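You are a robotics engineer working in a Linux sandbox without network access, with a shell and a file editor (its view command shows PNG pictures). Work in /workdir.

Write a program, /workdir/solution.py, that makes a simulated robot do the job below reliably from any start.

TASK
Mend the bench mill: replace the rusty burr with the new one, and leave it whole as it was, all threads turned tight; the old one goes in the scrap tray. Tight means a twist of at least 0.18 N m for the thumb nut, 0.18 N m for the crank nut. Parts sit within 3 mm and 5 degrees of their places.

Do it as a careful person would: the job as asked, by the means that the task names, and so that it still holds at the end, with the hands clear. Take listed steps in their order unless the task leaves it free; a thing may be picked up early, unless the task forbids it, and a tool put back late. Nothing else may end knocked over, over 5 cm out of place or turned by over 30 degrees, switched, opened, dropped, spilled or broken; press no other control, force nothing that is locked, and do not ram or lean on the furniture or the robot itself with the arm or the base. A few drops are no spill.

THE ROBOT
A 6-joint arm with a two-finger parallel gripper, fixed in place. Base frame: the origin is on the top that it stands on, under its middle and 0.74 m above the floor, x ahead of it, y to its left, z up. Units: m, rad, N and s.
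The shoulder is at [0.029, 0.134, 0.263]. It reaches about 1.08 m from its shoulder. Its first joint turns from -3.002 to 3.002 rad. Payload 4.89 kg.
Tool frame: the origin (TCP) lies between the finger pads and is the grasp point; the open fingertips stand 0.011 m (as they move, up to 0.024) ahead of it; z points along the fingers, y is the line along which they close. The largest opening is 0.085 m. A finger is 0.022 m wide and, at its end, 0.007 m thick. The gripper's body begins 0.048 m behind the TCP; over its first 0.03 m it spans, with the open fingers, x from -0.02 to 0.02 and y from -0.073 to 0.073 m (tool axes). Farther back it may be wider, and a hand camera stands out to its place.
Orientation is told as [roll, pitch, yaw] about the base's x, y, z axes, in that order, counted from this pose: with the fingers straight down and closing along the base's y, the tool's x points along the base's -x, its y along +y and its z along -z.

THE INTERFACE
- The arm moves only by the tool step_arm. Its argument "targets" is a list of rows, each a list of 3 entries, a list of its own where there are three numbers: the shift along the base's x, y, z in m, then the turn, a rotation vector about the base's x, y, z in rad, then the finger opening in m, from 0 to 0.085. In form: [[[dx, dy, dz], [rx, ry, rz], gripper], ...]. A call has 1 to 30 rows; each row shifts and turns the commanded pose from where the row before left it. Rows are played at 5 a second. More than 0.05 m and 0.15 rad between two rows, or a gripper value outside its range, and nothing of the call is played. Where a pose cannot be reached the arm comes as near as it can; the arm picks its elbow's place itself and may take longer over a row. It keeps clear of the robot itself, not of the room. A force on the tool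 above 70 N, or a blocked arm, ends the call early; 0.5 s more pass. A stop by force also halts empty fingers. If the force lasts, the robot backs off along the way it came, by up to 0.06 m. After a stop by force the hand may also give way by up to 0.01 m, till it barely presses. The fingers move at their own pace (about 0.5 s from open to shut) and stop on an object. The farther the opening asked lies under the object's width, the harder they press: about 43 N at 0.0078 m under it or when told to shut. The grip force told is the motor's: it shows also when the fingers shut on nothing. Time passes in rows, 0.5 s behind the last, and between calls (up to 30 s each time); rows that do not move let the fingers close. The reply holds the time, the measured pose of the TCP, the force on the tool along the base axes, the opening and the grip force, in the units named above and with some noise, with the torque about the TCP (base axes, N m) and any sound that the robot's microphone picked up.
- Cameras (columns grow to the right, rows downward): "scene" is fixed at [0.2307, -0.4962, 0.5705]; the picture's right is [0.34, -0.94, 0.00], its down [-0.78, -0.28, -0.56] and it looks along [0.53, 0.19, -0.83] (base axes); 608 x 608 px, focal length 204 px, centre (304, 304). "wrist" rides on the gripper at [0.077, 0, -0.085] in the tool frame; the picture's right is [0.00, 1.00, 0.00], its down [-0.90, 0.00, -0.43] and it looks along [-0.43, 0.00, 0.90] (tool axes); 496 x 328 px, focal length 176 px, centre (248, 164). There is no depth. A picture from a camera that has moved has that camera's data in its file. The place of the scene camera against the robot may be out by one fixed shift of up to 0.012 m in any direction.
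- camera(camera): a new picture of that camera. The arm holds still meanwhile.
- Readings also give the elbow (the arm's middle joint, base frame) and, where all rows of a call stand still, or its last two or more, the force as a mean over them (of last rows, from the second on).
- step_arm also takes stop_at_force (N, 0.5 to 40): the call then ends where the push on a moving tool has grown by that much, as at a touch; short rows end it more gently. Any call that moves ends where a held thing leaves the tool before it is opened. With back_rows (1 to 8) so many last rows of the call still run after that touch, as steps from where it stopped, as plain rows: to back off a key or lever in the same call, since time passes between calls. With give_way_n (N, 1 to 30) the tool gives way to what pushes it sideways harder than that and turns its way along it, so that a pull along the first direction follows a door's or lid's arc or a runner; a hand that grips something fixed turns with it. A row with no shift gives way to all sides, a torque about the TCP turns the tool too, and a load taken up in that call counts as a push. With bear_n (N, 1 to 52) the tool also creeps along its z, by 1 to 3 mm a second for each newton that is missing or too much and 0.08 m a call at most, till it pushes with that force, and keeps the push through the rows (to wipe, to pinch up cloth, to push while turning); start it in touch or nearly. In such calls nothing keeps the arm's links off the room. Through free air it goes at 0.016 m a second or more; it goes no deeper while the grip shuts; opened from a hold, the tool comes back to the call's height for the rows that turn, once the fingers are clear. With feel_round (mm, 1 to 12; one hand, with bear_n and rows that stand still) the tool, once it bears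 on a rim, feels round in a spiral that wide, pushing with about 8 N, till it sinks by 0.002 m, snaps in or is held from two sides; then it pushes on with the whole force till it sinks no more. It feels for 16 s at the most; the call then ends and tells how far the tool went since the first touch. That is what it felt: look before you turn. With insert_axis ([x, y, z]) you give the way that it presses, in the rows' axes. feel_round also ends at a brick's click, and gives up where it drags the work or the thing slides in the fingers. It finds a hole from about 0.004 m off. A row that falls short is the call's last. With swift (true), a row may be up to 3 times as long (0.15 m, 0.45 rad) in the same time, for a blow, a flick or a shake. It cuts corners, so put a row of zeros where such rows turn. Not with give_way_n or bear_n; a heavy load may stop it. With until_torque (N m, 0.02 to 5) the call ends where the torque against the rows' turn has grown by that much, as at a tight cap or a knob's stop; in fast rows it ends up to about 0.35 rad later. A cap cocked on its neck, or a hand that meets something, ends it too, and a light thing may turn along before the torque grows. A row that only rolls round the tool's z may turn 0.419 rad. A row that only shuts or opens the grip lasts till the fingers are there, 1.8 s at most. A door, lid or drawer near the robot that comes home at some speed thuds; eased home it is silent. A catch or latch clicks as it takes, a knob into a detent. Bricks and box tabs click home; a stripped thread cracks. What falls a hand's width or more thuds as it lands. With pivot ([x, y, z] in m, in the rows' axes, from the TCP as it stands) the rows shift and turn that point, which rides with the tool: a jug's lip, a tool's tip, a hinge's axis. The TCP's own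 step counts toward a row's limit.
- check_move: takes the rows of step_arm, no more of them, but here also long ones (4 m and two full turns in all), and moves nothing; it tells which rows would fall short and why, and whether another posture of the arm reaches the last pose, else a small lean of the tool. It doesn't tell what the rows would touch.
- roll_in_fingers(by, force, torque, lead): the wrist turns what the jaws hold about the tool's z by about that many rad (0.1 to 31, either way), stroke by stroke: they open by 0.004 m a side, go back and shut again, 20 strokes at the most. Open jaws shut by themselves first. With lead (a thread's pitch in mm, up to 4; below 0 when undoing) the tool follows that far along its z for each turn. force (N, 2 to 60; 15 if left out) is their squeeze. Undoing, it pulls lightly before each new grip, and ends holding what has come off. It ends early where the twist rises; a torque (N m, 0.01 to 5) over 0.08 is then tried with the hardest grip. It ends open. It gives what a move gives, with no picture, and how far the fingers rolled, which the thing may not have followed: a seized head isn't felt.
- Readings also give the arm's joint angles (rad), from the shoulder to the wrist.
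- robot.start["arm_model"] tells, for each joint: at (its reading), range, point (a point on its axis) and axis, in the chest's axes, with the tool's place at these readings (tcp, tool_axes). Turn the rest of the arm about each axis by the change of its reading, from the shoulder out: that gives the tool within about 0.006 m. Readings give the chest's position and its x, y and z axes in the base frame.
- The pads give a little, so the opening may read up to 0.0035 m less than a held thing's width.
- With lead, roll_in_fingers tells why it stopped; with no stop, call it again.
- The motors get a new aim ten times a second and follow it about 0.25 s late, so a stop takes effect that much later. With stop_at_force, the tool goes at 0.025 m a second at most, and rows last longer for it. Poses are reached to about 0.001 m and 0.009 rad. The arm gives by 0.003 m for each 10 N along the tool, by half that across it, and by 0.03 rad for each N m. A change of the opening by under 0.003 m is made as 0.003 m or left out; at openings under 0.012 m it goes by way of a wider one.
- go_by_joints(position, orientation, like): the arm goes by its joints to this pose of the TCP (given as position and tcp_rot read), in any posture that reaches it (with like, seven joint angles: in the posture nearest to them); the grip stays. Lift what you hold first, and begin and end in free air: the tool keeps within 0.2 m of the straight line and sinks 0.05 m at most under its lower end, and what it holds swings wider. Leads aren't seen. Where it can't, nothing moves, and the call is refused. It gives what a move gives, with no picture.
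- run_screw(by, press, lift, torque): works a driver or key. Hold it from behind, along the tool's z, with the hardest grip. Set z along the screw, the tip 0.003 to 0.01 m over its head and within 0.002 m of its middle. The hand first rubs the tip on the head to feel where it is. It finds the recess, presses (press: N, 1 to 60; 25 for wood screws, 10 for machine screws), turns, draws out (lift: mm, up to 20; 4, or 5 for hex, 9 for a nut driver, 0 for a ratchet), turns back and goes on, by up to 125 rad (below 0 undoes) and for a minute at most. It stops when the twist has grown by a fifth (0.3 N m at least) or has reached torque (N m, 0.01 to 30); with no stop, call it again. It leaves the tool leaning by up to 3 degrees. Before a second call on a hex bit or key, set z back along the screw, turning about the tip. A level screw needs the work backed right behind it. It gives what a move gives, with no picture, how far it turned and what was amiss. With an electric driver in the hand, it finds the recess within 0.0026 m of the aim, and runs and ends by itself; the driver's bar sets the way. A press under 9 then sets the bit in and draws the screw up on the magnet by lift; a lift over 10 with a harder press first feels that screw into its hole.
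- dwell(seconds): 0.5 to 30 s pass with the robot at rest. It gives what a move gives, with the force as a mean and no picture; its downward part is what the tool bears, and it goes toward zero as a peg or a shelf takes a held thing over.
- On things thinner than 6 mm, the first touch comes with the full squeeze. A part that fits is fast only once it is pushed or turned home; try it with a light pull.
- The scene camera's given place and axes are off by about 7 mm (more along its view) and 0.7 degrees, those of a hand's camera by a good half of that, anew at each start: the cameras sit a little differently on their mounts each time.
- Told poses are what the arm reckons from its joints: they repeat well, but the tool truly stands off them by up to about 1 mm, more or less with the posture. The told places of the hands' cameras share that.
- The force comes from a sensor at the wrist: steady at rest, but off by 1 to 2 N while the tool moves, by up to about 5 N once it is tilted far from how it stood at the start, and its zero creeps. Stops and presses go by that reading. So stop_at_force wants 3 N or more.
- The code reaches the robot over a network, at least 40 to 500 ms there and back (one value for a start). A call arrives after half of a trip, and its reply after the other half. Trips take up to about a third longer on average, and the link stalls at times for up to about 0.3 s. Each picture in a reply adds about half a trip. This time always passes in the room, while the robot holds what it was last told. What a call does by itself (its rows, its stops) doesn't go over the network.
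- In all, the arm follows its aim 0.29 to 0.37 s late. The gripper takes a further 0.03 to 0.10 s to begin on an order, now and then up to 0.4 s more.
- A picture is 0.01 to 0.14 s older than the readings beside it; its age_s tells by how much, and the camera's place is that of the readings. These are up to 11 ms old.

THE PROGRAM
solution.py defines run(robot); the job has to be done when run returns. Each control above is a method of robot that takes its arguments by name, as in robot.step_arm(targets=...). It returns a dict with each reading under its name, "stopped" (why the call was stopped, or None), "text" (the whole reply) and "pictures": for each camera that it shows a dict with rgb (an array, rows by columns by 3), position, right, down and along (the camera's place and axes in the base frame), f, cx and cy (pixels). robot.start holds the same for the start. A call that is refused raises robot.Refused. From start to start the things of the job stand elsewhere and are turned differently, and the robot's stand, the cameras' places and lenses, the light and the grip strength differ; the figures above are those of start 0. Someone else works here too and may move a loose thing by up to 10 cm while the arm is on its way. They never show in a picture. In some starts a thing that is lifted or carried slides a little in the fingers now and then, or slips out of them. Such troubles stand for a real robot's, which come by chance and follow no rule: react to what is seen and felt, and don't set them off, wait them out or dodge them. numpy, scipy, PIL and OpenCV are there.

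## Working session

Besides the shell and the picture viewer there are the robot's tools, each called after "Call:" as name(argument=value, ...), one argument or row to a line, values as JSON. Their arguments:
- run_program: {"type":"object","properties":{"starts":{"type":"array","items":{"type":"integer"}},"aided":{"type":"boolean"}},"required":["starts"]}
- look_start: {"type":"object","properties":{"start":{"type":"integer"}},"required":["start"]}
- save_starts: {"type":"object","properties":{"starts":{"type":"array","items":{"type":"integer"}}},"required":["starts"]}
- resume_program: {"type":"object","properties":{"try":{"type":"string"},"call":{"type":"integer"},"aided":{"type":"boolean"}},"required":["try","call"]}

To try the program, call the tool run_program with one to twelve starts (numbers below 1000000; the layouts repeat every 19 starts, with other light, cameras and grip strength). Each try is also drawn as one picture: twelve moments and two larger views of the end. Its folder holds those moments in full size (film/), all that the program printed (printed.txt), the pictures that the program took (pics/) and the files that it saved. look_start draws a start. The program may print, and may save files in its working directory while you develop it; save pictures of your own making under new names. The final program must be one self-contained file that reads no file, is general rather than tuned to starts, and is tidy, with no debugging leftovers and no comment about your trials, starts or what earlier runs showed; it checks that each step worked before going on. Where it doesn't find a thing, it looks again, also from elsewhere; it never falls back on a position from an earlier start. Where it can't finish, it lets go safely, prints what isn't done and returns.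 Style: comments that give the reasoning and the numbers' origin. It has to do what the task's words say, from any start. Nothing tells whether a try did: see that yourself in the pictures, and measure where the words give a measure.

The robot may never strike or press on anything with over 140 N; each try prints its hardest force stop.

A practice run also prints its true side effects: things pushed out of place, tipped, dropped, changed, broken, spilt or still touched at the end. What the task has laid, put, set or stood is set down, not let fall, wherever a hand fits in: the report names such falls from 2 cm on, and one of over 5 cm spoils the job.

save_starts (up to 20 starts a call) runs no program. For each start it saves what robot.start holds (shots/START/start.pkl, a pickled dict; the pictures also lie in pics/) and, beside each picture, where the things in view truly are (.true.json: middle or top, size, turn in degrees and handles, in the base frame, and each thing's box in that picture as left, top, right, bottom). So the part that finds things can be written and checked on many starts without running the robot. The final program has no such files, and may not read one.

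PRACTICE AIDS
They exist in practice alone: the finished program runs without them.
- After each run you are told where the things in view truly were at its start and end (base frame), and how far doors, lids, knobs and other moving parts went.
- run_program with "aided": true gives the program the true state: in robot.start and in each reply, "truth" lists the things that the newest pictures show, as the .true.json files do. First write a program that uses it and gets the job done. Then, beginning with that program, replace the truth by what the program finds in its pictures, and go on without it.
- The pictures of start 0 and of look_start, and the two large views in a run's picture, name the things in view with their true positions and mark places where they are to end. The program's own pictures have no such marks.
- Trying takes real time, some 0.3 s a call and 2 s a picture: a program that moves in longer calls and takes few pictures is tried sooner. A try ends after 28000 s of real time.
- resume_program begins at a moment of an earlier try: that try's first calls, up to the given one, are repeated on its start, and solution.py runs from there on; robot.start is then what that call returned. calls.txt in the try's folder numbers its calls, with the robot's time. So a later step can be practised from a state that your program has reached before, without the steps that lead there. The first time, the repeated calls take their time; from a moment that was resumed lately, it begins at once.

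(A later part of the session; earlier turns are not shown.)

```bash
cd /workdir; cat > dev/tv.sh <<'E'
#!/bin/bash
# compact trace view: run from to
sed -n "$2,$3p" /workdir/runs/$1/trace.txt | sed -e 's/  */ /g' -e 's/, /,/g' -e 's/\[ /[/g' -e 's/ \]/]/g' -e 's/ j1 [-0-9.]*//' -e 's/stopped in row \([0-9]*\): /STOP\1 /' -e 's/; the.*//' | cut -c1-${4:-175}
E
chmod +x dev/tv.sh; grep -n "^==\|^!!" runs/017_start20/trace.txt | tr '\n' ';'; echo; dev/tv.sh 017_start20 1 100 | grep -v "search survey\|search <gen"
```

```text
1:== survey;35:== take_off crank nut;71:== take_off crank;87:== take_off thumb nut;132:== take_off thumb nut;177:== take_off hopper;190:!! TROUBLE the hopper slipped out of the fingers;198:== take_off rusty burr;217:== put_on new burr;239:== put_on hopper;258:== put_on thumb nut;337:== put_on thumb nut;421:== put_on crank;437:!! TROUBLE the crank is not between the fingers as it should be;457:!! TROUBLE the crank slipped out of the fingers;468:!! TROUBLE the hand has no room at the crank;475:!! TROUBLE the hand has no room at the crank;476:!! TROUBLE four tries failed;
== survey
#1 3.0 go<travel [580.1 0.6 449.7] [-0.002,0.002,0.0] F [-0.5,0.2,1.4] Mz -0.01 w 0.0851 
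#2 PIC survey<persist ('bench mill',[0.501,-0.326,0.089],-10.0,0) ('burr',[0.271,-0.344,0.011],89.0,0) ('copper hopper',[0.501,-0.326,0.123],-10.0,0) ('mill crank',[0.508,-0.2
 search spot_mill<survey [(0.74,[496.0,-332.0,355.0]),(0.5,[536.0,-252.0,130.0])]
 fit spot_mill<survey [496. -332. 355.] -> [493.82 -328.68 350.64] 0.78 
#3 7.5 go<travel [599.1 74.4 450.1] [0.0,-0.005,-1.829] F [-0.3,0.0,0.8] Mz 0.0 w 0.0851 
#4 PIC survey<persist
#5 11.0 go<travel [494.1 -329.1 449.9] [0.004,0.002,-2.52] F [0.5,0.3,0.7] Mz 0.0 w 0.0851 
#6 PIC survey<persist ('grinding cone',[0.501,-0.326,0.086],-10.0,0)
 search spot_mill<survey [(0.91,[506.0,-321.0,350.0]),(0.41,[530.0,-261.0,150.0])]
 fit spot_mill<survey [505.8 -320.7 350.] -> [506.43 -321.46 350.43] 0.95 
#7 13.6 go<travel [506.4 -321.5 249.3] [0.0,0.0,-2.52] F [0.1,0.1,0.8] Mz 0.0 w 0.0851 
#8 PIC survey<persist ('scrap tray',[0.702,-0.33,0.013],0.0,0) ('white grounds cup',[0.587,-0.545,0.019],-14.0,0)
#9 15.4 survey<persist [506.4 -321.4 249.5] [0.002,0.002,-0.95] F [0.1,0.3,0.2] Mz 0.01 w 0.0851 
#10 PIC survey<persist
#11 17.1 survey<persist [506.4 -321.3 249.5] [0.0,-0.004,0.622] F [-0.5,-0.1,0.3] Mz 0.01 w 0.0851 
#12 PIC survey<persist
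#13 18.9 survey<persist [506.5 -321.3 249.5] [-0.002,-0.002,2.19] F [0.4,0.6,0.8] Mz 0.01 w 0.0851 
#14 PIC survey<persist
 fit survey<persist [506.4 -321.5 350.4] -> [501.05 -324.14 350.53] 0.91 [-0.4 1.3 8. -5.3 -1.5 -0.6]
== take_off crank nut
#15 26.3 go<travel [500.8 -324.3 249.6] [-0.002,0.0,-0.951] F [-0.2,0.1,0.9] Mz 0.01 w 0.0851 
#16 PIC hover<take_off
 fit hover<take_off [501.1 -324.1 350.5] -> [501.89 -324.24 350.46] 0.94 
#17 28.3 go<reach_in [502.1 -324.6 249.5] [-0.003,-0.002,-1.736] F [-0.3,0.0,-0.1] Mz 0.01 w 0.0396 
#18 29.1 go<go_height [501.8 -323.9 216.8] [-0.003,-0.002,-1.735] F [-0.6,-0.7,0.6] Mz 0.0 w 0.0396 
#19 31.2 feel_to<feel_to [501.9 -324.2 192.4] [-0.003,-0.002,-1.735] F [-0.5,0.8,1.0] Mz 0.01 w 0.0396 stop_at_force 
#20 32.2 feel_axis<take_off [502. -324.2 192.6] [-0.003,-0.002,-1.735] F [-0.3,0.8,1.0] Mz 0.01 w 0.0396 
#21 33.2 grasp<feel_axis [500.9 -324.1 192.5] [-0.007,-0.002,-1.735] F [-4.4,1.0,2.6] Mz 0.02 w 0.0259 
#22 34.5 feel_axis<take_off [500.7 -324. 192.3] [0.002,0.0,-1.734] F [-0.2,0.2,0.6] Mz 0.0 w 0.0403 
#23 36.1 feel_axis<take_off [500.8 -324. 192.1] [0.004,-0.002,2.974] F [0.0,-0.7,0.1] Mz 0.0 w 0.0403 
#24 37.2 grasp<feel_axis [500.4 -325.1 192.8] [0.005,-0.002,2.974] F [-1.1,-4.8,1.0] Mz 0.0 w 0.0259 
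#25 38.4 feel_axis<take_off [500.4 -325.1 192.7] [-0.002,0.003,2.974] F [-0.1,0.8,1.0] Mz -0.01 w 0.0403 
#26 40.1 feel_axis<take_off [500.4 -324.9 192.5] [0.002,0.0,-1.74] F [-1.0,0.8,0.5] Mz -0.01 w 0.0403 
#27 41.1 grasp<feel_axis [500.5 -324.9 192.6] [0.002,0.0,-1.74] F [-0.8,0.6,1.2] Mz -0.04 w 0.0259 
#28 42.4 feel_axis<take_off [500.5 -324.9 192.6] [0.002,0.0,-1.74] F [-1.0,0.7,0.4] Mz -0.01 w 0.0403 
#29 44.0 feel_axis<take_off [500.5 -324.9 192.4] [0.004,-0.002,2.97] F [-0.4,0.2,0.7] Mz 0.0 w 0.0403 
#30 45.1 grasp<feel_axis [500.5 -325.1 192.6] [0.004,-0.002,2.97] F [-0.7,1.0,0.8] Mz 0.04 w 0.0259 
#31 46.3 feel_axis<take_off [500.5 -325.1 192.6] [0.004,-0.002,2.97] F [-0.8,0.3,0.8] Mz 0.0 w 0.0403 
#32 51.1 unscrew<take_off [500.8 -325.3 193.1] [0.003,-0.002,1.403] F [0.8,-1.0,-8.2] Mz -0.01 w 0.0259 
#33 59.0 unscrew<take_off [500.4 -325.2 193.9] [0.0,0.0,1.405] F [0.2,-0.8,-7.6] Mz -0.01 w 0.0259 
#34 66.8 unscrew<take_off [500.5 -325.3 195.1] [0.002,-0.002,1.407] F [0.4,-0.5,-7.6] Mz 0.0 w 0.0259 
#35 74.6 unscrew<take_off [500.5 -325.2 195.7] [0.004,0.0,1.403] F [0.8,-1.2,-7.7] Mz -0.01 w 0.0259 
#36 82.2 unscrew<take_off [500.4 -325.6 196.6] [0.0,-0.002,1.402] F [0.3,-0.8,-7.3] Mz 0.0 w 0.0259 
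#37 90.1 unscrew<take_off [500.6 -325.3 197.8] [0.0,0.002,1.405] F [0.6,-1.3,-7.6] Mz -0.02 w 0.0259 
#38 97.9 unscrew<take_off [500.5 -325.4 198.7] [0.0,-0.004,1.4] F [0.9,-0.7,-8.3] Mz 0.0 w 0.0259 
#39 105.8 unscrew<take_off [500.7 -325.3 200.2] [0.004,0.0,1.403] F [0.9,-1.2,-7.7] Mz -0.02 w 0.0259 
#40 113.6 unscrew<take_off [500.5 -325.2 203.6] [0.002,0.0,1.401] F [-0.4,0.0,0.0] Mz 0.0 w 0.0259 
#41 114.6 feel_to<feel_to [500.6 -325.3 209.6] [0.004,0.0,1.4] F [-0.5,0.0,0.4] Mz -0.01 w 0.0259 stop_at_force 
#42 115.5 feel_to<feel_to [500.6 -325.4 206.6] [0.002,0.0,1.4] F [0.1,0.3,0.5] Mz 0.0 w 0.0259 stop_at_force 
#43 116.3 go<go_height [500.5 -325. 216.] [0.002,0.0,1.4] F [-0.2,0.4,0.4] Mz -0.01 w 0.0259 
#45 123.1 go<travel [621.1 -204.2 232.4] [0.002,0.0,-2.145] F [-0.8,-0.4,0.2] Mz -0.01 w 0.0259 
#46 124.5 go<travel [621.1 -203.9 70.9] [0.002,0.0,-2.145] F [-0.3,0.0,0.2] Mz -0.01 w 0.0259 
#47 127.9 feel_to<feel_to [621.6 -204.2 26.7] [0.002,0.0,-2.145] F [0.1,-0.2,0.9] Mz 0.0 w 0.0259 stop_at_force STOP14 the force on the tool changed by as much as was asked
#48 128.9 set_down<park [621.6 -204.2 26.7] [0.002,0.0,-2.145] F [-0.1,0.0,0.7] Mz 0.0 w 0.0403 
#49 130.0 go<go_height [621. -204. 76.1] [0.002,0.0,-2.145] F [0.1,-0.5,-0.1] Mz -0.01 w 0.0403 
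== take_off crank
#50 132.8 go<travel [501.4 -324.2 249.7] [-0.004,0.0,-1.74] F [0.4,0.2,0.5] Mz 0.0 w 0.0851 
#51 PIC hover<take_off ('mill crank',[0.507,-0.282,0.168],82.0,7) ('crank nut',[0.622,-0.205,0.008],57.0,0)
 fit hover<take_off [501.9 -324.2 350.5] -> [501.37 -324.23 350.45] 0.98 
#52 134.2 go<reach_in [500.7 -323.4 249.9] [-0.004,0.0,-1.74] F [0.0,0.1,0.4] Mz 0.0 w 0.0367 
#53 135.2 go<go_height [501.2 -323.7 203.6] [-0.004,0.0,-1.74] F [-0.2,0.0,0.5] Mz -0.01 w 0.0364 
#54 137.3 feel_to<feel_to [500.9 -323.7 178.9] [-0.004,0.0,-1.74] F [-0.1,0.4,0.4] Mz 0.0 w 0.0364 stop_at_force 
#55 PIC see_between_fingers<take_off
 fit see_between_fingers<take_off [501.4 -324.2 350.5] -> [500.93 -327.13 350.45] 0.67 
#56 138.4 grasp<take_off [500.7 -323.7 179.] [-0.004,-0.002,-1.74] F [-1.1,0.4,0.5] Mz 0.0 w 0.022 
#57 140.5 feel_to<feel_to [501. -323.7 205.2] [-0.004,-0.002,-1.74] F [-0.6,0.1,-0.6] Mz -0.01 w 0.022 stop_at_force 
#58 141.3 go<go_height [500.8 -323.7 214.5] [-0.004,-0.002,-1.74] F [-0.1,0.7,-0.8] Mz -0.02 w 0.022 
#60 145.8 go<travel [520.6 -183.2 69.8] [0.0,-0.002,-0.133] F [0.1,0.1,0.1] Mz 0.01 w 0.022 
#61 149.2 feel_to<feel_to [520.6 -184.1 24.3] [0.0,0.0,-0.134] F [-0.2,0.1,1.6] Mz 0.01 w 0.022 stop_at_force STOP14 the force on the tool changed by as much as was asked
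#62 150.3 set_down<park [520.6 -184.1 24.3] [0.0,0.0,-0.134] F [-0.3,0.2,0.7] Mz 0.0 w 0.0373 
#63 151.3 go<go_height [520.6 -183.8 75.] [-0.002,-0.002,-0.134] F [0.0,-0.4,0.2] Mz -0.01 w 0.0373 
== take_off thumb nut
#64 154.2 go<travel [571.9 -336.5 249.7] [-0.002,-0.003,-0.161] F [-0.3,1.1,-0.5] Mz -0.01 w 0.0851 
#65 PIC hover<take_off ('mill crank',[0.481,-0.18,0.019],174.0,0)
 fit hover<take_off [501.4 -324.2 350.5] -> [501.03 -324.23 350.49] 1.00 
#66 156.1 go<reach_in [572.1 -336.4 249.8] [0.0,-0.004,0.623] F [0.7,0.6,0.6] Mz -0.01 w 0.0403 
#67 157.4 go<go_height [572. -336.4 154.9] [0.002,-0.003,0.621] F [0.1,0.4,0.8] Mz 0.0 w 0.0403 
#68 159.4 feel_to<feel_to [571.9 -336.3 130.5] [0.0,-0.003,0.621] F [0.6,-0.4,1.3] Mz 0.0 w 0.0403 stop_at_force 
#69 160.4 feel_axis<take_off [571.8 -336.3 130.5] [0.0,-0.003,0.621] F [0.6,-0.3,1.0] Mz 0.0 w 0.0403 
#70 161.5 grasp<feel_axis [572.2 -336.8 130.9] [-0.002,-0.003,0.621] F [1.9,-2.4,2.1] Mz 0.0 w 0.0259 
#71 162.7 feel_axis<take_off [572.2 -336.7 130.4] [-0.002,-0.003,0.621] F [0.1,0.0,0.6] Mz 0.0 w 0.0396 
#72 164.4 feel_axis<take_off [572.3 -336.8 130.4] [-0.005,-0.005,-0.949] F [0.5,-0.2,0.6] Mz -0.01 w 0.0396 
#73 165.4 grasp<feel_axis [571.7 -337.5 130.4] [-0.007,-0.005,-0.948] F [-2.1,-0.9,1.2] Mz -0.02 w 0.0259 
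#74 166.7 feel_axis<take_off [571.6 -337.6 130.3] [0.003,-0.004,-0.948] F [-0.2,-0.2,0.4] Mz 0.0 w 0.0403 
#75 169.9 unscrew<take_off [571.7 -337.4 130.6] [0.002,-0.002,0.62] F [1.2,-1.2,-7.7] Mz 0.02 w 0.0259 
```

```bash
cd /workdir && wc -l sol/*.py && cat sol/10_head.py sol/20_vision.py sol/25_models.py
```

```text
   46 sol/10_head.py
  206 sol/20_vision.py
  127 sol/25_models.py
  106 sol/30_arm.py
  592 sol/40_job.py
 1077 total
"""Mend the bench mill: take it apart, swap the burr, and build it up again.

Lengths are in m, angles in rad, forces in N. A pose on the table is (x, y, yaw).
The mill's own axes are u along its length and v along the crank.
"""
import cv2
import numpy as np
from scipy import ndimage
from scipy.spatial.transform import Rotation

UP = np.array([0.0, 0.0, 1.0])
STILL = np.zeros(3)


class Trouble(Exception):
    """A step did not work out."""


def heading(angle):
    return np.array([np.cos(angle), np.sin(angle)])


def wrap(angle, period=2 * np.pi):
    return (angle + period / 2) % period - period / 2


def placed(points, pose):
    """Points of a thing's own frame, with the thing at this pose."""
    points = np.array(points, float)
    c, s = heading(pose[2])
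    points[..., :2] = points[..., :2] @ [[c, s], [-s, c]] + pose[:2]
    return points


def ramp(value, low, high):
    return np.clip((value - low) / (high - low), 0, 1).astype(np.float32)


def circle(radius, z, u=0.0, v=0.0, count=16):
    angle = np.arange(count) * 2 * np.pi / count
    return np.column_stack([u + radius * np.cos(angle), v + radius * np.sin(angle), np.full(count, z)])


def lattice(xs, ys, zs):
    return np.stack(np.meshgrid(xs, ys, zs, indexing="ij"), -1).reshape(-1, 3).astype(float)


# ---------------------------------------------------------------- pictures

class View:
    """A picture, its camera, and maps of what its colours mean."""

    def __init__(self, picture, mount=None, covers=()):
        self.origin = np.array(picture["position"], float)
        axes = np.array([picture["right"], picture["down"], picture["along"]], float).T
        self.axes = Rotation.from_matrix(axes).as_matrix()
        self.focal = picture["f"]
        self.middle = np.array([picture["cx"], picture["cy"]]) - 0.5
        # The error of the camera's seat (shift, turn), shared by all views of one camera.
        self.mount = np.zeros(6) if mount is None else mount
        self.image = cv2.GaussianBlur(np.asarray(picture["rgb"], np.float32), (0, 0), 0.7)
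        self.hidden = np.zeros(self.image.shape[:2], np.uint8)
        for body in covers:
            paint(self.hidden, self.project(body), 4)
        self.maps = colour_maps(self.image, self.hidden == 0)

    def camera(self, mount=None):
        mount = self.mount if mount is None else mount
        return self.origin + self.axes @ mount[:3], self.axes @ Rotation.from_rotvec(mount[3:]).as_matrix()

    def project(self, points, mount=None):
        origin, axes = self.camera(mount)
        local = (points - origin) @ axes
        return self.middle + self.focal * local[..., :2] / np.maximum(local[..., 2:], 1e-3)

    def sample(self, layer, pixels, outside=0.0):
        pixels = np.clip(pixels, -9, 9999).astype(np.float32)
        return cv2.remap(layer, pixels[..., 0], pixels[..., 1], cv2.INTER_LINEAR, borderValue=outside)

    def plan(self, name, xs, ys, z):
        """A colour map as seen from straight above, true for things at height z."""
        points = lattice(xs, ys, [z]).reshape(len(xs), len(ys), 3)
        return self.sample(self.maps[name], self.project(points))


def paint(mask, pixels, margin):
    hull = cv2.convexHull(np.clip(pixels, -3000, 3000).round().astype(np.int32))
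    cv2.fillConvexPoly(mask, hull, 1)
    cv2.polylines(mask, [hull], True, 1, 2 * margin)


def colour_maps(image, clear):
    """Colours are taken as log ratios against the green table top, the largest thing in view.

    That cancels exposure and colour cast. The limits lie midway between the materials.
    """
    logs = np.log(image + 4)
    red, green, blue = np.moveaxis(logs, -1, 0)
    likely = clear & (green > red - 0.07) & (green > blue + 0.08) & (green > np.log(80))
    if likely.sum() > 200:
        logs = logs - np.median(logs[likely], axis=0)
    red, green, blue = np.moveaxis(logs, -1, 0)
    light, warm, yellow = logs.mean(-1), red - green, green - blue
    greenness = 0.35 * yellow - 0.65 * warm
    # The top has soft shadows but no sharp edges, so edges fence it off from pale things.
    slope = np.hypot(*np.gradient(cv2.GaussianBlur(light, (0, 0), 0.8)))
    top = clear & (greenness > -0.052) & (yellow > -0.13) & (yellow < 0.22) & (light > -1.3)
    labels, count = ndimage.label(ndimage.binary_opening(top & (slope < 0.045)))
    sizes = np.bincount(labels.ravel(), minlength=2)[1:]
    table = ndimage.binary_dilation(labels == 1 + sizes.argmax(), mask=top).astype(np.float32)
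    # Bare steel is grey against the table right beside it, which is greener in the shade.
    nearby = cv2.GaussianBlur(greenness * table, (0, 0), 10) / (cv2.GaussianBlur(table, (0, 0), 10) + 1e-3)
    grey = ramp(nearby - greenness, 0.015, 0.055)
    plain = (1 - table) * ramp(-abs(warm - 0.06), -0.2, -0.14) * ramp(-abs(yellow + 0.1), -0.25, -0.15)
    maps = {
        "table": table,
        "thing": 1 - table,
        "grey": grey,
        "green": 1 - grey,
        "pale": plain * ramp(light, -0.6, -0.25),
        "dark": plain * ramp(-light, 0.05, 0.35),
        "blue": ramp(-yellow, 0.15, 0.28) * ramp(-warm, -0.04, 0.04),
        "copper": ramp(warm, 0.08, 0.18) * ramp(yellow, -0.03, 0.1),
        "red": ramp(warm, 0.3, 0.45) * ramp(-yellow, -0.22, -0.1),
        "brass": ramp(yellow, 0.15, 0.3) * ramp(-warm, -0.6, -0.45),
    }
    return {name: layer * clear for name, layer in maps.items()}


# ---------------------------------------------------------------- finding and measuring

def search(view, marks, centre, reach, yaws, step, count=3):
    """The poses near a place where the picture best shows a thing's coloured marks.

    Each group of marks scores the share that has its colour; all groups have to fit.
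    """
    pad = int(max(np.hypot(*points[:, :2].T).max() for _, points in marks) / step) + 2
    size = 2 * int(reach / step) + 1
    ticks = (np.arange(size + 2 * pad) - size // 2 - pad) * step
    layers = [view.plan(name, centre[0] + ticks, centre[1] + ticks, points[0, 2]) for name, points in marks]
    best, best_yaw = np.zeros((size, size), np.float32), np.zeros((size, size))
    for yaw in yaws:
        score = np.ones_like(best)
        for layer, (_, points) in zip(layers, marks):
            cells = np.round(placed(points, (0, 0, yaw))[:, :2] / step).astype(int) + pad
            score *= sum(layer[i:i + size, j:j + size] for i, j in cells) / len(cells)
        best_yaw[score > best] = yaw
        best = np.maximum(best, score)
    found, apart = [], int(0.02 / step)
    smooth = cv2.GaussianBlur(best, (0, 0), 1)
    for _ in range(count):
        i, j = np.unravel_index(smooth.argmax(), smooth.shape)
        pose = np.array([centre[0] + ticks[i + pad], centre[1] + ticks[j + pad], best_yaw[i, j]])
        found.append((best[i, j] ** (1 / len(marks)), pose))
        smooth[max(i - apart, 0):i + apart + 1, max(j - apart, 0):j + apart + 1] = -1
    return found


class Solid:
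    """An upright prism. Its `edge` to measure is its "outline", its "top" rim, or None."""

    def __init__(self, rim, normals, bottom, edge):
        self.rim, self.normals, self.edge = rim, normals, edge
        self.foot = rim * [1, 1, 0] + bottom * UP


def disc(radius, bottom, top, edge=None, u=0.0, v=0.0):
    count = max(24, int(radius * 2000))
    return Solid(circle(radius, top, u, v, count), circle(1, 0, count=count), bottom, edge)


def block(half_u, half_v, bottom, top, edge=None, v=0.0):
    rim, normals = [], []
    for normal in ([1, 0, 0], [-1, 0, 0], [0, 1, 0], [0, -1, 0]):
        along = np.abs(normal)[[1, 0, 2]] * [half_u, half_v, 0]
        for share in np.linspace(-0.98, 0.98, int(along.sum() / 0.002)):
            rim.append(np.multiply(normal, [half_u, half_v, 0]) + share * along + [0, v, top])
            normals.append(normal)
    return Solid(np.array(rim), np.array(normals, float), bottom, edge)


def visible_edges(view, solids, pose):
    """Edge points of a model (solids listed from the top down) that this view shows."""
    covered = view.hidden.copy()
    eye = view.camera()[0]
    for index, solid in enumerate(solids):
        rim, foot = placed(solid.rim, pose), placed(solid.foot, pose)
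        if solid.edge:
            normals = placed(solid.normals, (0, 0, pose[2]))
            facing = (np.sum((eye - rim) * normals, 1) > 0) & (solid.edge == "outline")
            points = np.where(facing[:, None], foot, rim)
            pixels = view.project(points)
            shown = view.sample(covered.astype(np.float32), pixels[None], 1.0)[0] == 0
            shown &= np.all((pixels > 5) & (pixels < 2 * view.middle - 5), axis=1)
            along = view.project(points + 1e-4 * np.cross(UP, normals)) - pixels
            across = along[:, ::-1] * [1, -1] / np.linalg.norm(along, axis=1, keepdims=True)
            across *= np.sign(np.sum(across * (view.project(points + 1e-4 * normals) - pixels), 1))[:, None]
            if shown.any():
                yield index, np.where(facing[:, None], solid.foot, solid.rim)[shown], pixels[shown], across[shown]
        if solid.edge != "hole":
            paint(covered, view.project(np.vstack([rim, foot])), 2)


def nearest_edges(view, pixels, across, reach):
    """Where, within `reach` px across the model's edge, the colour changes most, and how much."""
    steps = np.arange(-reach - 1, reach + 1.01, 0.5)
    profile = view.sample(view.image, pixels[:, None] + steps[:, None] * across[:, None])
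    change = np.linalg.norm(profile[:, 2:] - profile[:, :-2], axis=2)
    steps = steps[2:-2]
    before, here, after = change[:, :-2], change[:, 1:-1], change[:, 2:]
    peaks = here * (here >= before) * (here >= after)
    pick = np.arange(len(pixels)), np.argmax(np.sqrt(peaks) * np.exp(-0.5 * (steps / reach) ** 2), axis=1)
    bend = np.minimum(before[pick] - 2 * here[pick] + after[pick], -1e-6)
    offset = steps[pick[1]] + np.clip(0.25 * (before[pick] - after[pick]) / bend, -0.25, 0.25)
    return pixels + offset[:, None] * across, ramp(peaks[pick], 4, 20)


def fit(views, solids, pose, reaches=(5, 3, 2, 1.5), calibrate=False):
    """Lay a model's edges on the pictures' edges. Gives the pose and the share that agrees.

    Blur moves an edge toward its dark or light side, so each solid may swell by a part of a pixel.
    With `calibrate`, views from all round also give the error of the camera's seat.
    """
    mount = views[0].mount
    state = np.concatenate([pose, mount, np.zeros(len(solids))])
    # How far each unknown may be off beforehand; the seat's figures are the camera's data sheet's.
    seat = [0.004] * 3 + [0.007] * 3 if calibrate else [1e-7] * 6
    spread = np.array([0.05, 0.05, 0.3] + seat + [0.3] * len(solids))
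    prior = state.copy()
    for reach in reaches:
        matches = [(view, index, points, across, *nearest_edges(view, pixels, across, reach))
                   for view in views for index, points, pixels, across in visible_edges(view, solids, state[:3])]
        if sum(len(match[2]) for match in matches) < 12:
            return np.array(pose), 0.0
        strength = np.concatenate([match[5] for match in matches])

        def misses(x):
            return np.concatenate([np.sum((view.project(placed(points, x), x[3:9]) - seen) * across, 1) + x[9 + index]
                                   for view, index, points, across, seen, _ in matches])

        miss = misses(state)
        slopes = np.column_stack([(misses(state + nudge) - miss) * 1e3 for nudge in np.diag(spread * 1e-3)])
        change = np.zeros(len(state))
        for scale in np.geomspace(reach, reach / 4, 5):
            weight = strength / (1 + ((miss + slopes @ change) / scale) ** 2) ** 2
            change = -np.linalg.solve(slopes.T * weight @ slopes + np.eye(len(state)),
                                      slopes.T * weight @ miss + (state - prior) / spread)
        state += change * spread
        if calibrate:
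            mount[:] = state[3:9]
    return state[:3], float(np.mean((abs(misses(state)) < 0.8) & (strength > 0.1)))


# ---------------------------------------------------------------- the things
# Sizes are those of the mill's parts, as measured with the calibrated hand camera.

WIDE = 0.085            # the largest opening
STUD = 0.072            # the two studs stand this far along u from the spindle
KNOB = 0.085            # and the crank's knob this far along v

BODY = [block(0.0897, 0.0537, 0.068, 0.076, "top"), block(0.1037, 0.0655, 0.0, 0.01, "outline")]
POSTS = [disc(0.006, 0.076, 0.178)] + [disc(0.006, 0.076, 0.116, u=u) for u in (-STUD, STUD)]

# Each part stands on z = 0 with its axis at u = v = 0.
NUT = [disc(0.0125, 0.0, 0.016, "outline")]
CRANK = [disc(0.013, 0.008, 0.037, v=KNOB), block(0.008, 0.042, 0.0, 0.01, v=0.055), disc(0.011, 0.0, 0.012, "outline")]
HOPPER = [disc(0.01, 0.036, 0.05), block(0.034, 0.004, 0.036, 0.042), disc(0.0345, 0.042, 0.042, "hole"),
          disc(0.0383, 0.03, 0.042), block(0.088, 0.0298, 0.0, 0.006, "outline")]
BURR = [disc(0.02, 0.022, 0.022, "hole"), disc(0.0249, 0.0, 0.022, "top")]

# Marks are (colour, points); a search looks for all of them together.
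DECK_MARKS = [("pale", lattice(np.linspace(-0.08, 0.08, 5), [-0.046, 0.046], [0.076]))]
HOPPER_MARKS = [("copper", circle(0.03, 0.04)), ("dark", lattice([-0.08, -0.05, 0.05, 0.08], [-0.02, 0.02], [0.006]))]
CRANK_MARKS = [("blue", lattice([0], np.arange(0.025, 0.07, 0.005), [0.008])),
               ("copper", circle(0.004, 0.032, v=KNOB, count=4))]
BURR_MARKS = [("grey", circle(0.0222, 0.022, count=24)), ("green", circle(0.011, 0.022, count=8)),
              ("green", circle(0.033, 0.022)), ("table", circle(0.045, 0.01))]
RUST_MARKS = [("copper", circle(0.0222, 0.022, count=24)), ("table", circle(0.045, 0.01))]
TRAY_MARKS = [("red", lattice(np.linspace(-0.062, 0.062, 6), np.linspace(-0.047, 0.047, 5), [0.018]))]


def nut_marks(colour):
    return [(colour, circle(0.008, 0.014, count=8)), ("table", circle(0.03, 0.004))]


def shifted(solids, shift, edges=True):
    return [Solid(solid.rim + shift, solid.normals, solid.foot[0, 2] + shift[2], solid.edge if edges else None)
            for solid in solids]


class Part:
    """A part of the mill. It is on the "mill", in the "hand", on the "table", in the "tray" or "lost"."""

    def __init__(self, name, solids, marks, seat, width, above, facing=None, lean=0.0, stroke=None, start=None):
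        self.name, self.solids, self.marks = name, solids, marks
        self.seat = np.array(seat, float)       # its foot's place in the mill's frame
        self.width = width                      # across the jaws
        self.open = min(width + 0.015, WIDE)
        self.shut = width - 0.01                # well under its width, for the full squeeze
        self.above = above                      # the TCP's height over its foot when gripped
        self.facing = facing                    # the tool's yaw against its own; None if it is round
        self.lean = lean
        self.stroke = stroke                    # a nut: how far the hand has room to turn it at a time
        self.start = start                      # a nut: its foot's height where the thread begins
        self.where = "mill"
        self.pose = None                        # where it lies, or was last seen
        self.turn = 0.0                         # the tool's yaw against its own in the present grip
        self.mill = None                        # the mill's pose as measured from over the seat
        self.home = None                        # its pose in that frame, as the gripping hand saw it


def hand_shape(opening):
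    """Convex pieces of the hand in the tool frame: two fingers, palm, side box, camera, wrist."""
    # The fingers swing forward as they shut.
    tip = np.interp(opening, [0.026, 0.05, 0.076, 0.085], [0.0237, 0.0208, 0.0142, 0.0107])
    half = opening / 2
    fingers = [np.vstack([lattice([-0.012, 0.012], [half, half + 0.009], [tip, tip - 0.02]),
                          lattice([-0.02, 0.02], [half - 0.004, half + 0.014, half + 0.032], [tip - 0.05]),
                          lattice([-0.02, 0.02], [0.01, 0.04, 0.07], [-0.08])]) * [1, side, 1] for side in (-1, 1)]
    return fingers + [lattice([-0.02, 0.025], [-0.04, 0, 0.04], [-0.048, -0.08]),
                      lattice([-0.055, -0.035], [-0.025, 0, 0.025], [-0.083, -0.12]),
                      lattice([0.05, 0.075, 0.1], [-0.025, 0, 0.025], [-0.083, -0.115]),
                      np.vstack([circle(0.04 if z > -0.17 else 0.062, z) for z in np.arange(-0.09, -0.3, -0.03)])]


def attitude(yaw, lean):
    """The tool's turn from fingers-down: leaning its body toward `yaw`, the camera uppermost."""
    return Rotation.from_euler("xyz", [0, lean, yaw])


def from_tool(points, position, turn):
    return turn.apply(points * [-1, 1, -1]) + position


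class Bench:
    """Where the table top is bare, and how high things on it may stand.

    Space through which any picture shows the top is empty; all else counts as filled.
    """
    CELL = 0.01

    def __init__(self, views, centre):
        ticks, levels = np.arange(-0.7, 0.7, self.CELL), np.arange(0, 0.3, 0.015)
        self.corner = centre + ticks[0]
        space = lattice(centre[0] + ticks, centre[1] + ticks, levels).reshape(len(ticks), -1, 3)
        empty = np.zeros(space.shape[:2], bool)
        for view in views:
            pixels = view.project(space)
            empty |= view.sample(view.maps["table"], pixels) > 0.9
            empty |= (view.sample(view.maps["red"], pixels) > 0.9) & (space[..., 2] > 0.025)    # over the tray
        empty = empty.reshape(len(ticks), len(ticks), -1)
        self.places = space.reshape(len(ticks), len(ticks), -1, 3)[:, :, 0, :2]
        self.bare = empty[..., 0]
        self.inside = np.zeros(self.bare.shape, np.uint8)
        paint(self.inside, cv2.boxPoints(cv2.minAreaRect(cv2.findNonZero(self.bare.astype(np.uint8)))), 1)
        self.fixed = np.where(empty.any(2), levels[empty.argmax(2)], 0.3) * ndimage.binary_erosion(self.inside, iterations=2)

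    def cells(self, points):
        index = np.round((points[..., :2] - self.corner) / self.CELL).astype(int)
        return tuple(np.moveaxis(np.clip(index, 0, len(self.bare) - 1), -1, 0))

    def footprint(self, solid, pose, margin):
        mask = np.zeros(self.bare.shape, np.uint8)
        paint(mask, ((placed(solid.rim, pose)[:, :2] - self.corner) / self.CELL)[:, ::-1], 0)
        return ndimage.distance_transform_edt(mask == 0) <= margin / self.CELL

    def forget(self, solid, pose):
        """Take a known thing, and the fringe that it hid, out of the fixed heights."""
        self.fixed[self.footprint(solid, pose, 0.025)] = 0

    def heights(self, things, margin):
        """The fixed heights with these (solids, pose) added, all widened by a margin."""
        heights = self.fixed.copy()
        for solids, pose in things:
            for solid in solids:
                heights = np.maximum(heights, self.footprint(solid, pose, 0) * solid.rim[0, 2])
        radius = int(round(margin / self.CELL))
        return cv2.dilate(heights, cv2.getStructuringElement(cv2.MORPH_ELLIPSE, (2 * radius + 1,) * 2))
```

```bash
cd /workdir && cat sol/30_arm.py
```

```text
# ---------------------------------------------------------------- the arm

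WRIST = 0.242           # from the TCP back to the wrist's cross joint, by the arm model


class Arm:
    """Rows shift the commanded pose, so that is tracked here; a stop sets it to the measured one."""

    def __init__(self, robot):
        self.robot, self.now = robot, robot.start
        self.grip = min(WIDE, self.now["width"])
        self.pivot = np.array(self.now["arm_model"]["point"][0][:2])
        self.mount = np.zeros(6)
        self.resync()

    position = property(lambda self: np.array(self.now["position"], float))
    rotation = property(lambda self: Rotation.from_euler("xyz", self.now["tcp_rot"]))
    force = property(lambda self: np.array(self.now["contact_force"], float))
    twist = property(lambda self: self.now["moment"][2])
    width = property(lambda self: self.now["width"])

    def resync(self):
        self.aim, self.turn = self.position, self.rotation
        joints, (_, self.lean, yaw) = self.now["joint angles"], self.now["tcp_rot"]
        wound = joints[0] - joints[-1]      # tells how many times round the yaw is
        self.yaw = wound + wrap(yaw - wound)

    def swing(self, place, yaw=0.0, lean=0.0):
        """The first joint's angle for a tool pose; the wrist runs 0.134 to the left of that joint."""
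        x, y = np.moveaxis(place[..., :2] + WRIST * np.sin(lean) * heading(yaw) - self.pivot, -1, 0)
        return np.arctan2(y, x) - np.arcsin(0.134 / np.maximum(np.hypot(x, y), 0.134))

    def wound(self, yaw, place, period=2 * np.pi):
        """Of the yaws that serve alike, the one nearest the middle of the last joint's range."""
        middle = self.swing(place)
        return middle + wrap(yaw - middle, period)

    def play(self, rows, **options):
        """Play rows of (shift, turn, opening). True if a touch or the like ended them early."""
        steps = np.array([np.concatenate(row[:2]) for row in rows])
        # The robot rounds each row to 0.1 mm; rounding the running sum keeps that from adding up.
        steps = np.diff(np.cumsum(steps, 0).round(4), axis=0, prepend=0).round(4)
        targets = [[step[:3].tolist(), step[3:].tolist(), round(float(row[2]), 4)] for step, row in zip(steps, rows)]
        for first in range(0, len(targets), 30):
            batch = targets[first:first + 30]
            self.now = self.robot.step_arm(targets=batch, **options)
            self.grip = batch[-1][2]
            if self.now["stopped"] or "bear_n" in options:
                self.resync()
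                return bool(self.now["stopped"])
            for shift, turn, _ in batch:
                self.aim, self.turn = self.aim + shift, Rotation.from_rotvec(turn) * self.turn
                self.yaw += turn[2]
        return False

    def line(self, start, end, pace, spin=0.135):
        """Rows from one (position, yaw, lean) to another, within a row's limits of 0.05 m and 0.15 rad."""
        shift = end[0] - start[0]
        count = int(np.ceil(max(np.linalg.norm(shift) / pace, np.hypot(end[1] - start[1], end[2] - start[2]) / spin, 1)))
        turns = [attitude(*angles) for angles in np.linspace(start[1:], end[1:], count + 1)]
        return [(shift / count, (after * before.inv()).as_rotvec(), self.grip) for before, after in zip(turns, turns[1:])]

    def move(self, *stations, pace=0.045, **options):
        """Go through (position, yaw, lean) stations in straight lines."""
        here = (self.aim, self.yaw, self.lean)
        rows = []
        for station in stations:
            rows += self.line(here, station, pace)
            here = station
        # A stop leaves the commanded pose a little askew; the first row takes that out.
        askew = attitude(self.yaw, self.lean) * self.turn.inv()
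        rows[0] = (rows[0][0], (Rotation.from_rotvec(rows[0][1]) * askew).as_rotvec(), self.grip)
        if askew.magnitude() > 0.012:
            rows[:1] = [(rows[0][0] / 2, rows[0][1] / 2, self.grip)] * 2
        if self.play(rows, **options):
            return True
        self.yaw, self.lean = here[1:]
        return False

    def to_height(self, z, **options):
        return self.move((np.append(self.aim[:2], z), self.yaw, self.lean), **options)

    def feel_to(self, z, force=4):
        """Go up or down until something pushes back. True if it did."""
        return self.to_height(z, pace=0.004, stop_at_force=force)

    def roll(self, angle, grip, pace=0.4):
        """Rows that only roll the upright tool; such rows may turn 0.419 rad."""
        count = int(np.ceil(abs(angle) / pace))
        return [(STILL, UP * angle / count, grip) for _ in range(count)]

    def jaws(self, opening):
        self.play([(STILL, STILL, opening)])

    def reaches(self, position, yaw, lean):
        """Whether the arm gets there, by way of a point high above, without meeting itself."""
        above = np.append(position[:2], max(self.aim[2], position[2]))
        rows = self.line((self.aim, self.yaw, self.lean), (above, yaw, lean), 1.0, 1.0) + [(position - above, STILL, self.grip)]
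        return "would fall short" not in self.robot.check_move(targets=[[a.tolist(), b.tolist(), c] for a, b, c in rows])

    def look(self):
        """A picture from the hand, with the hand itself masked out."""
        hand = [from_tool(piece, self.position, self.rotation) for piece in hand_shape(self.width)[:3]]
        return View(self.robot.camera(camera="wrist")["pictures"]["wrist"], self.mount, hand)
```

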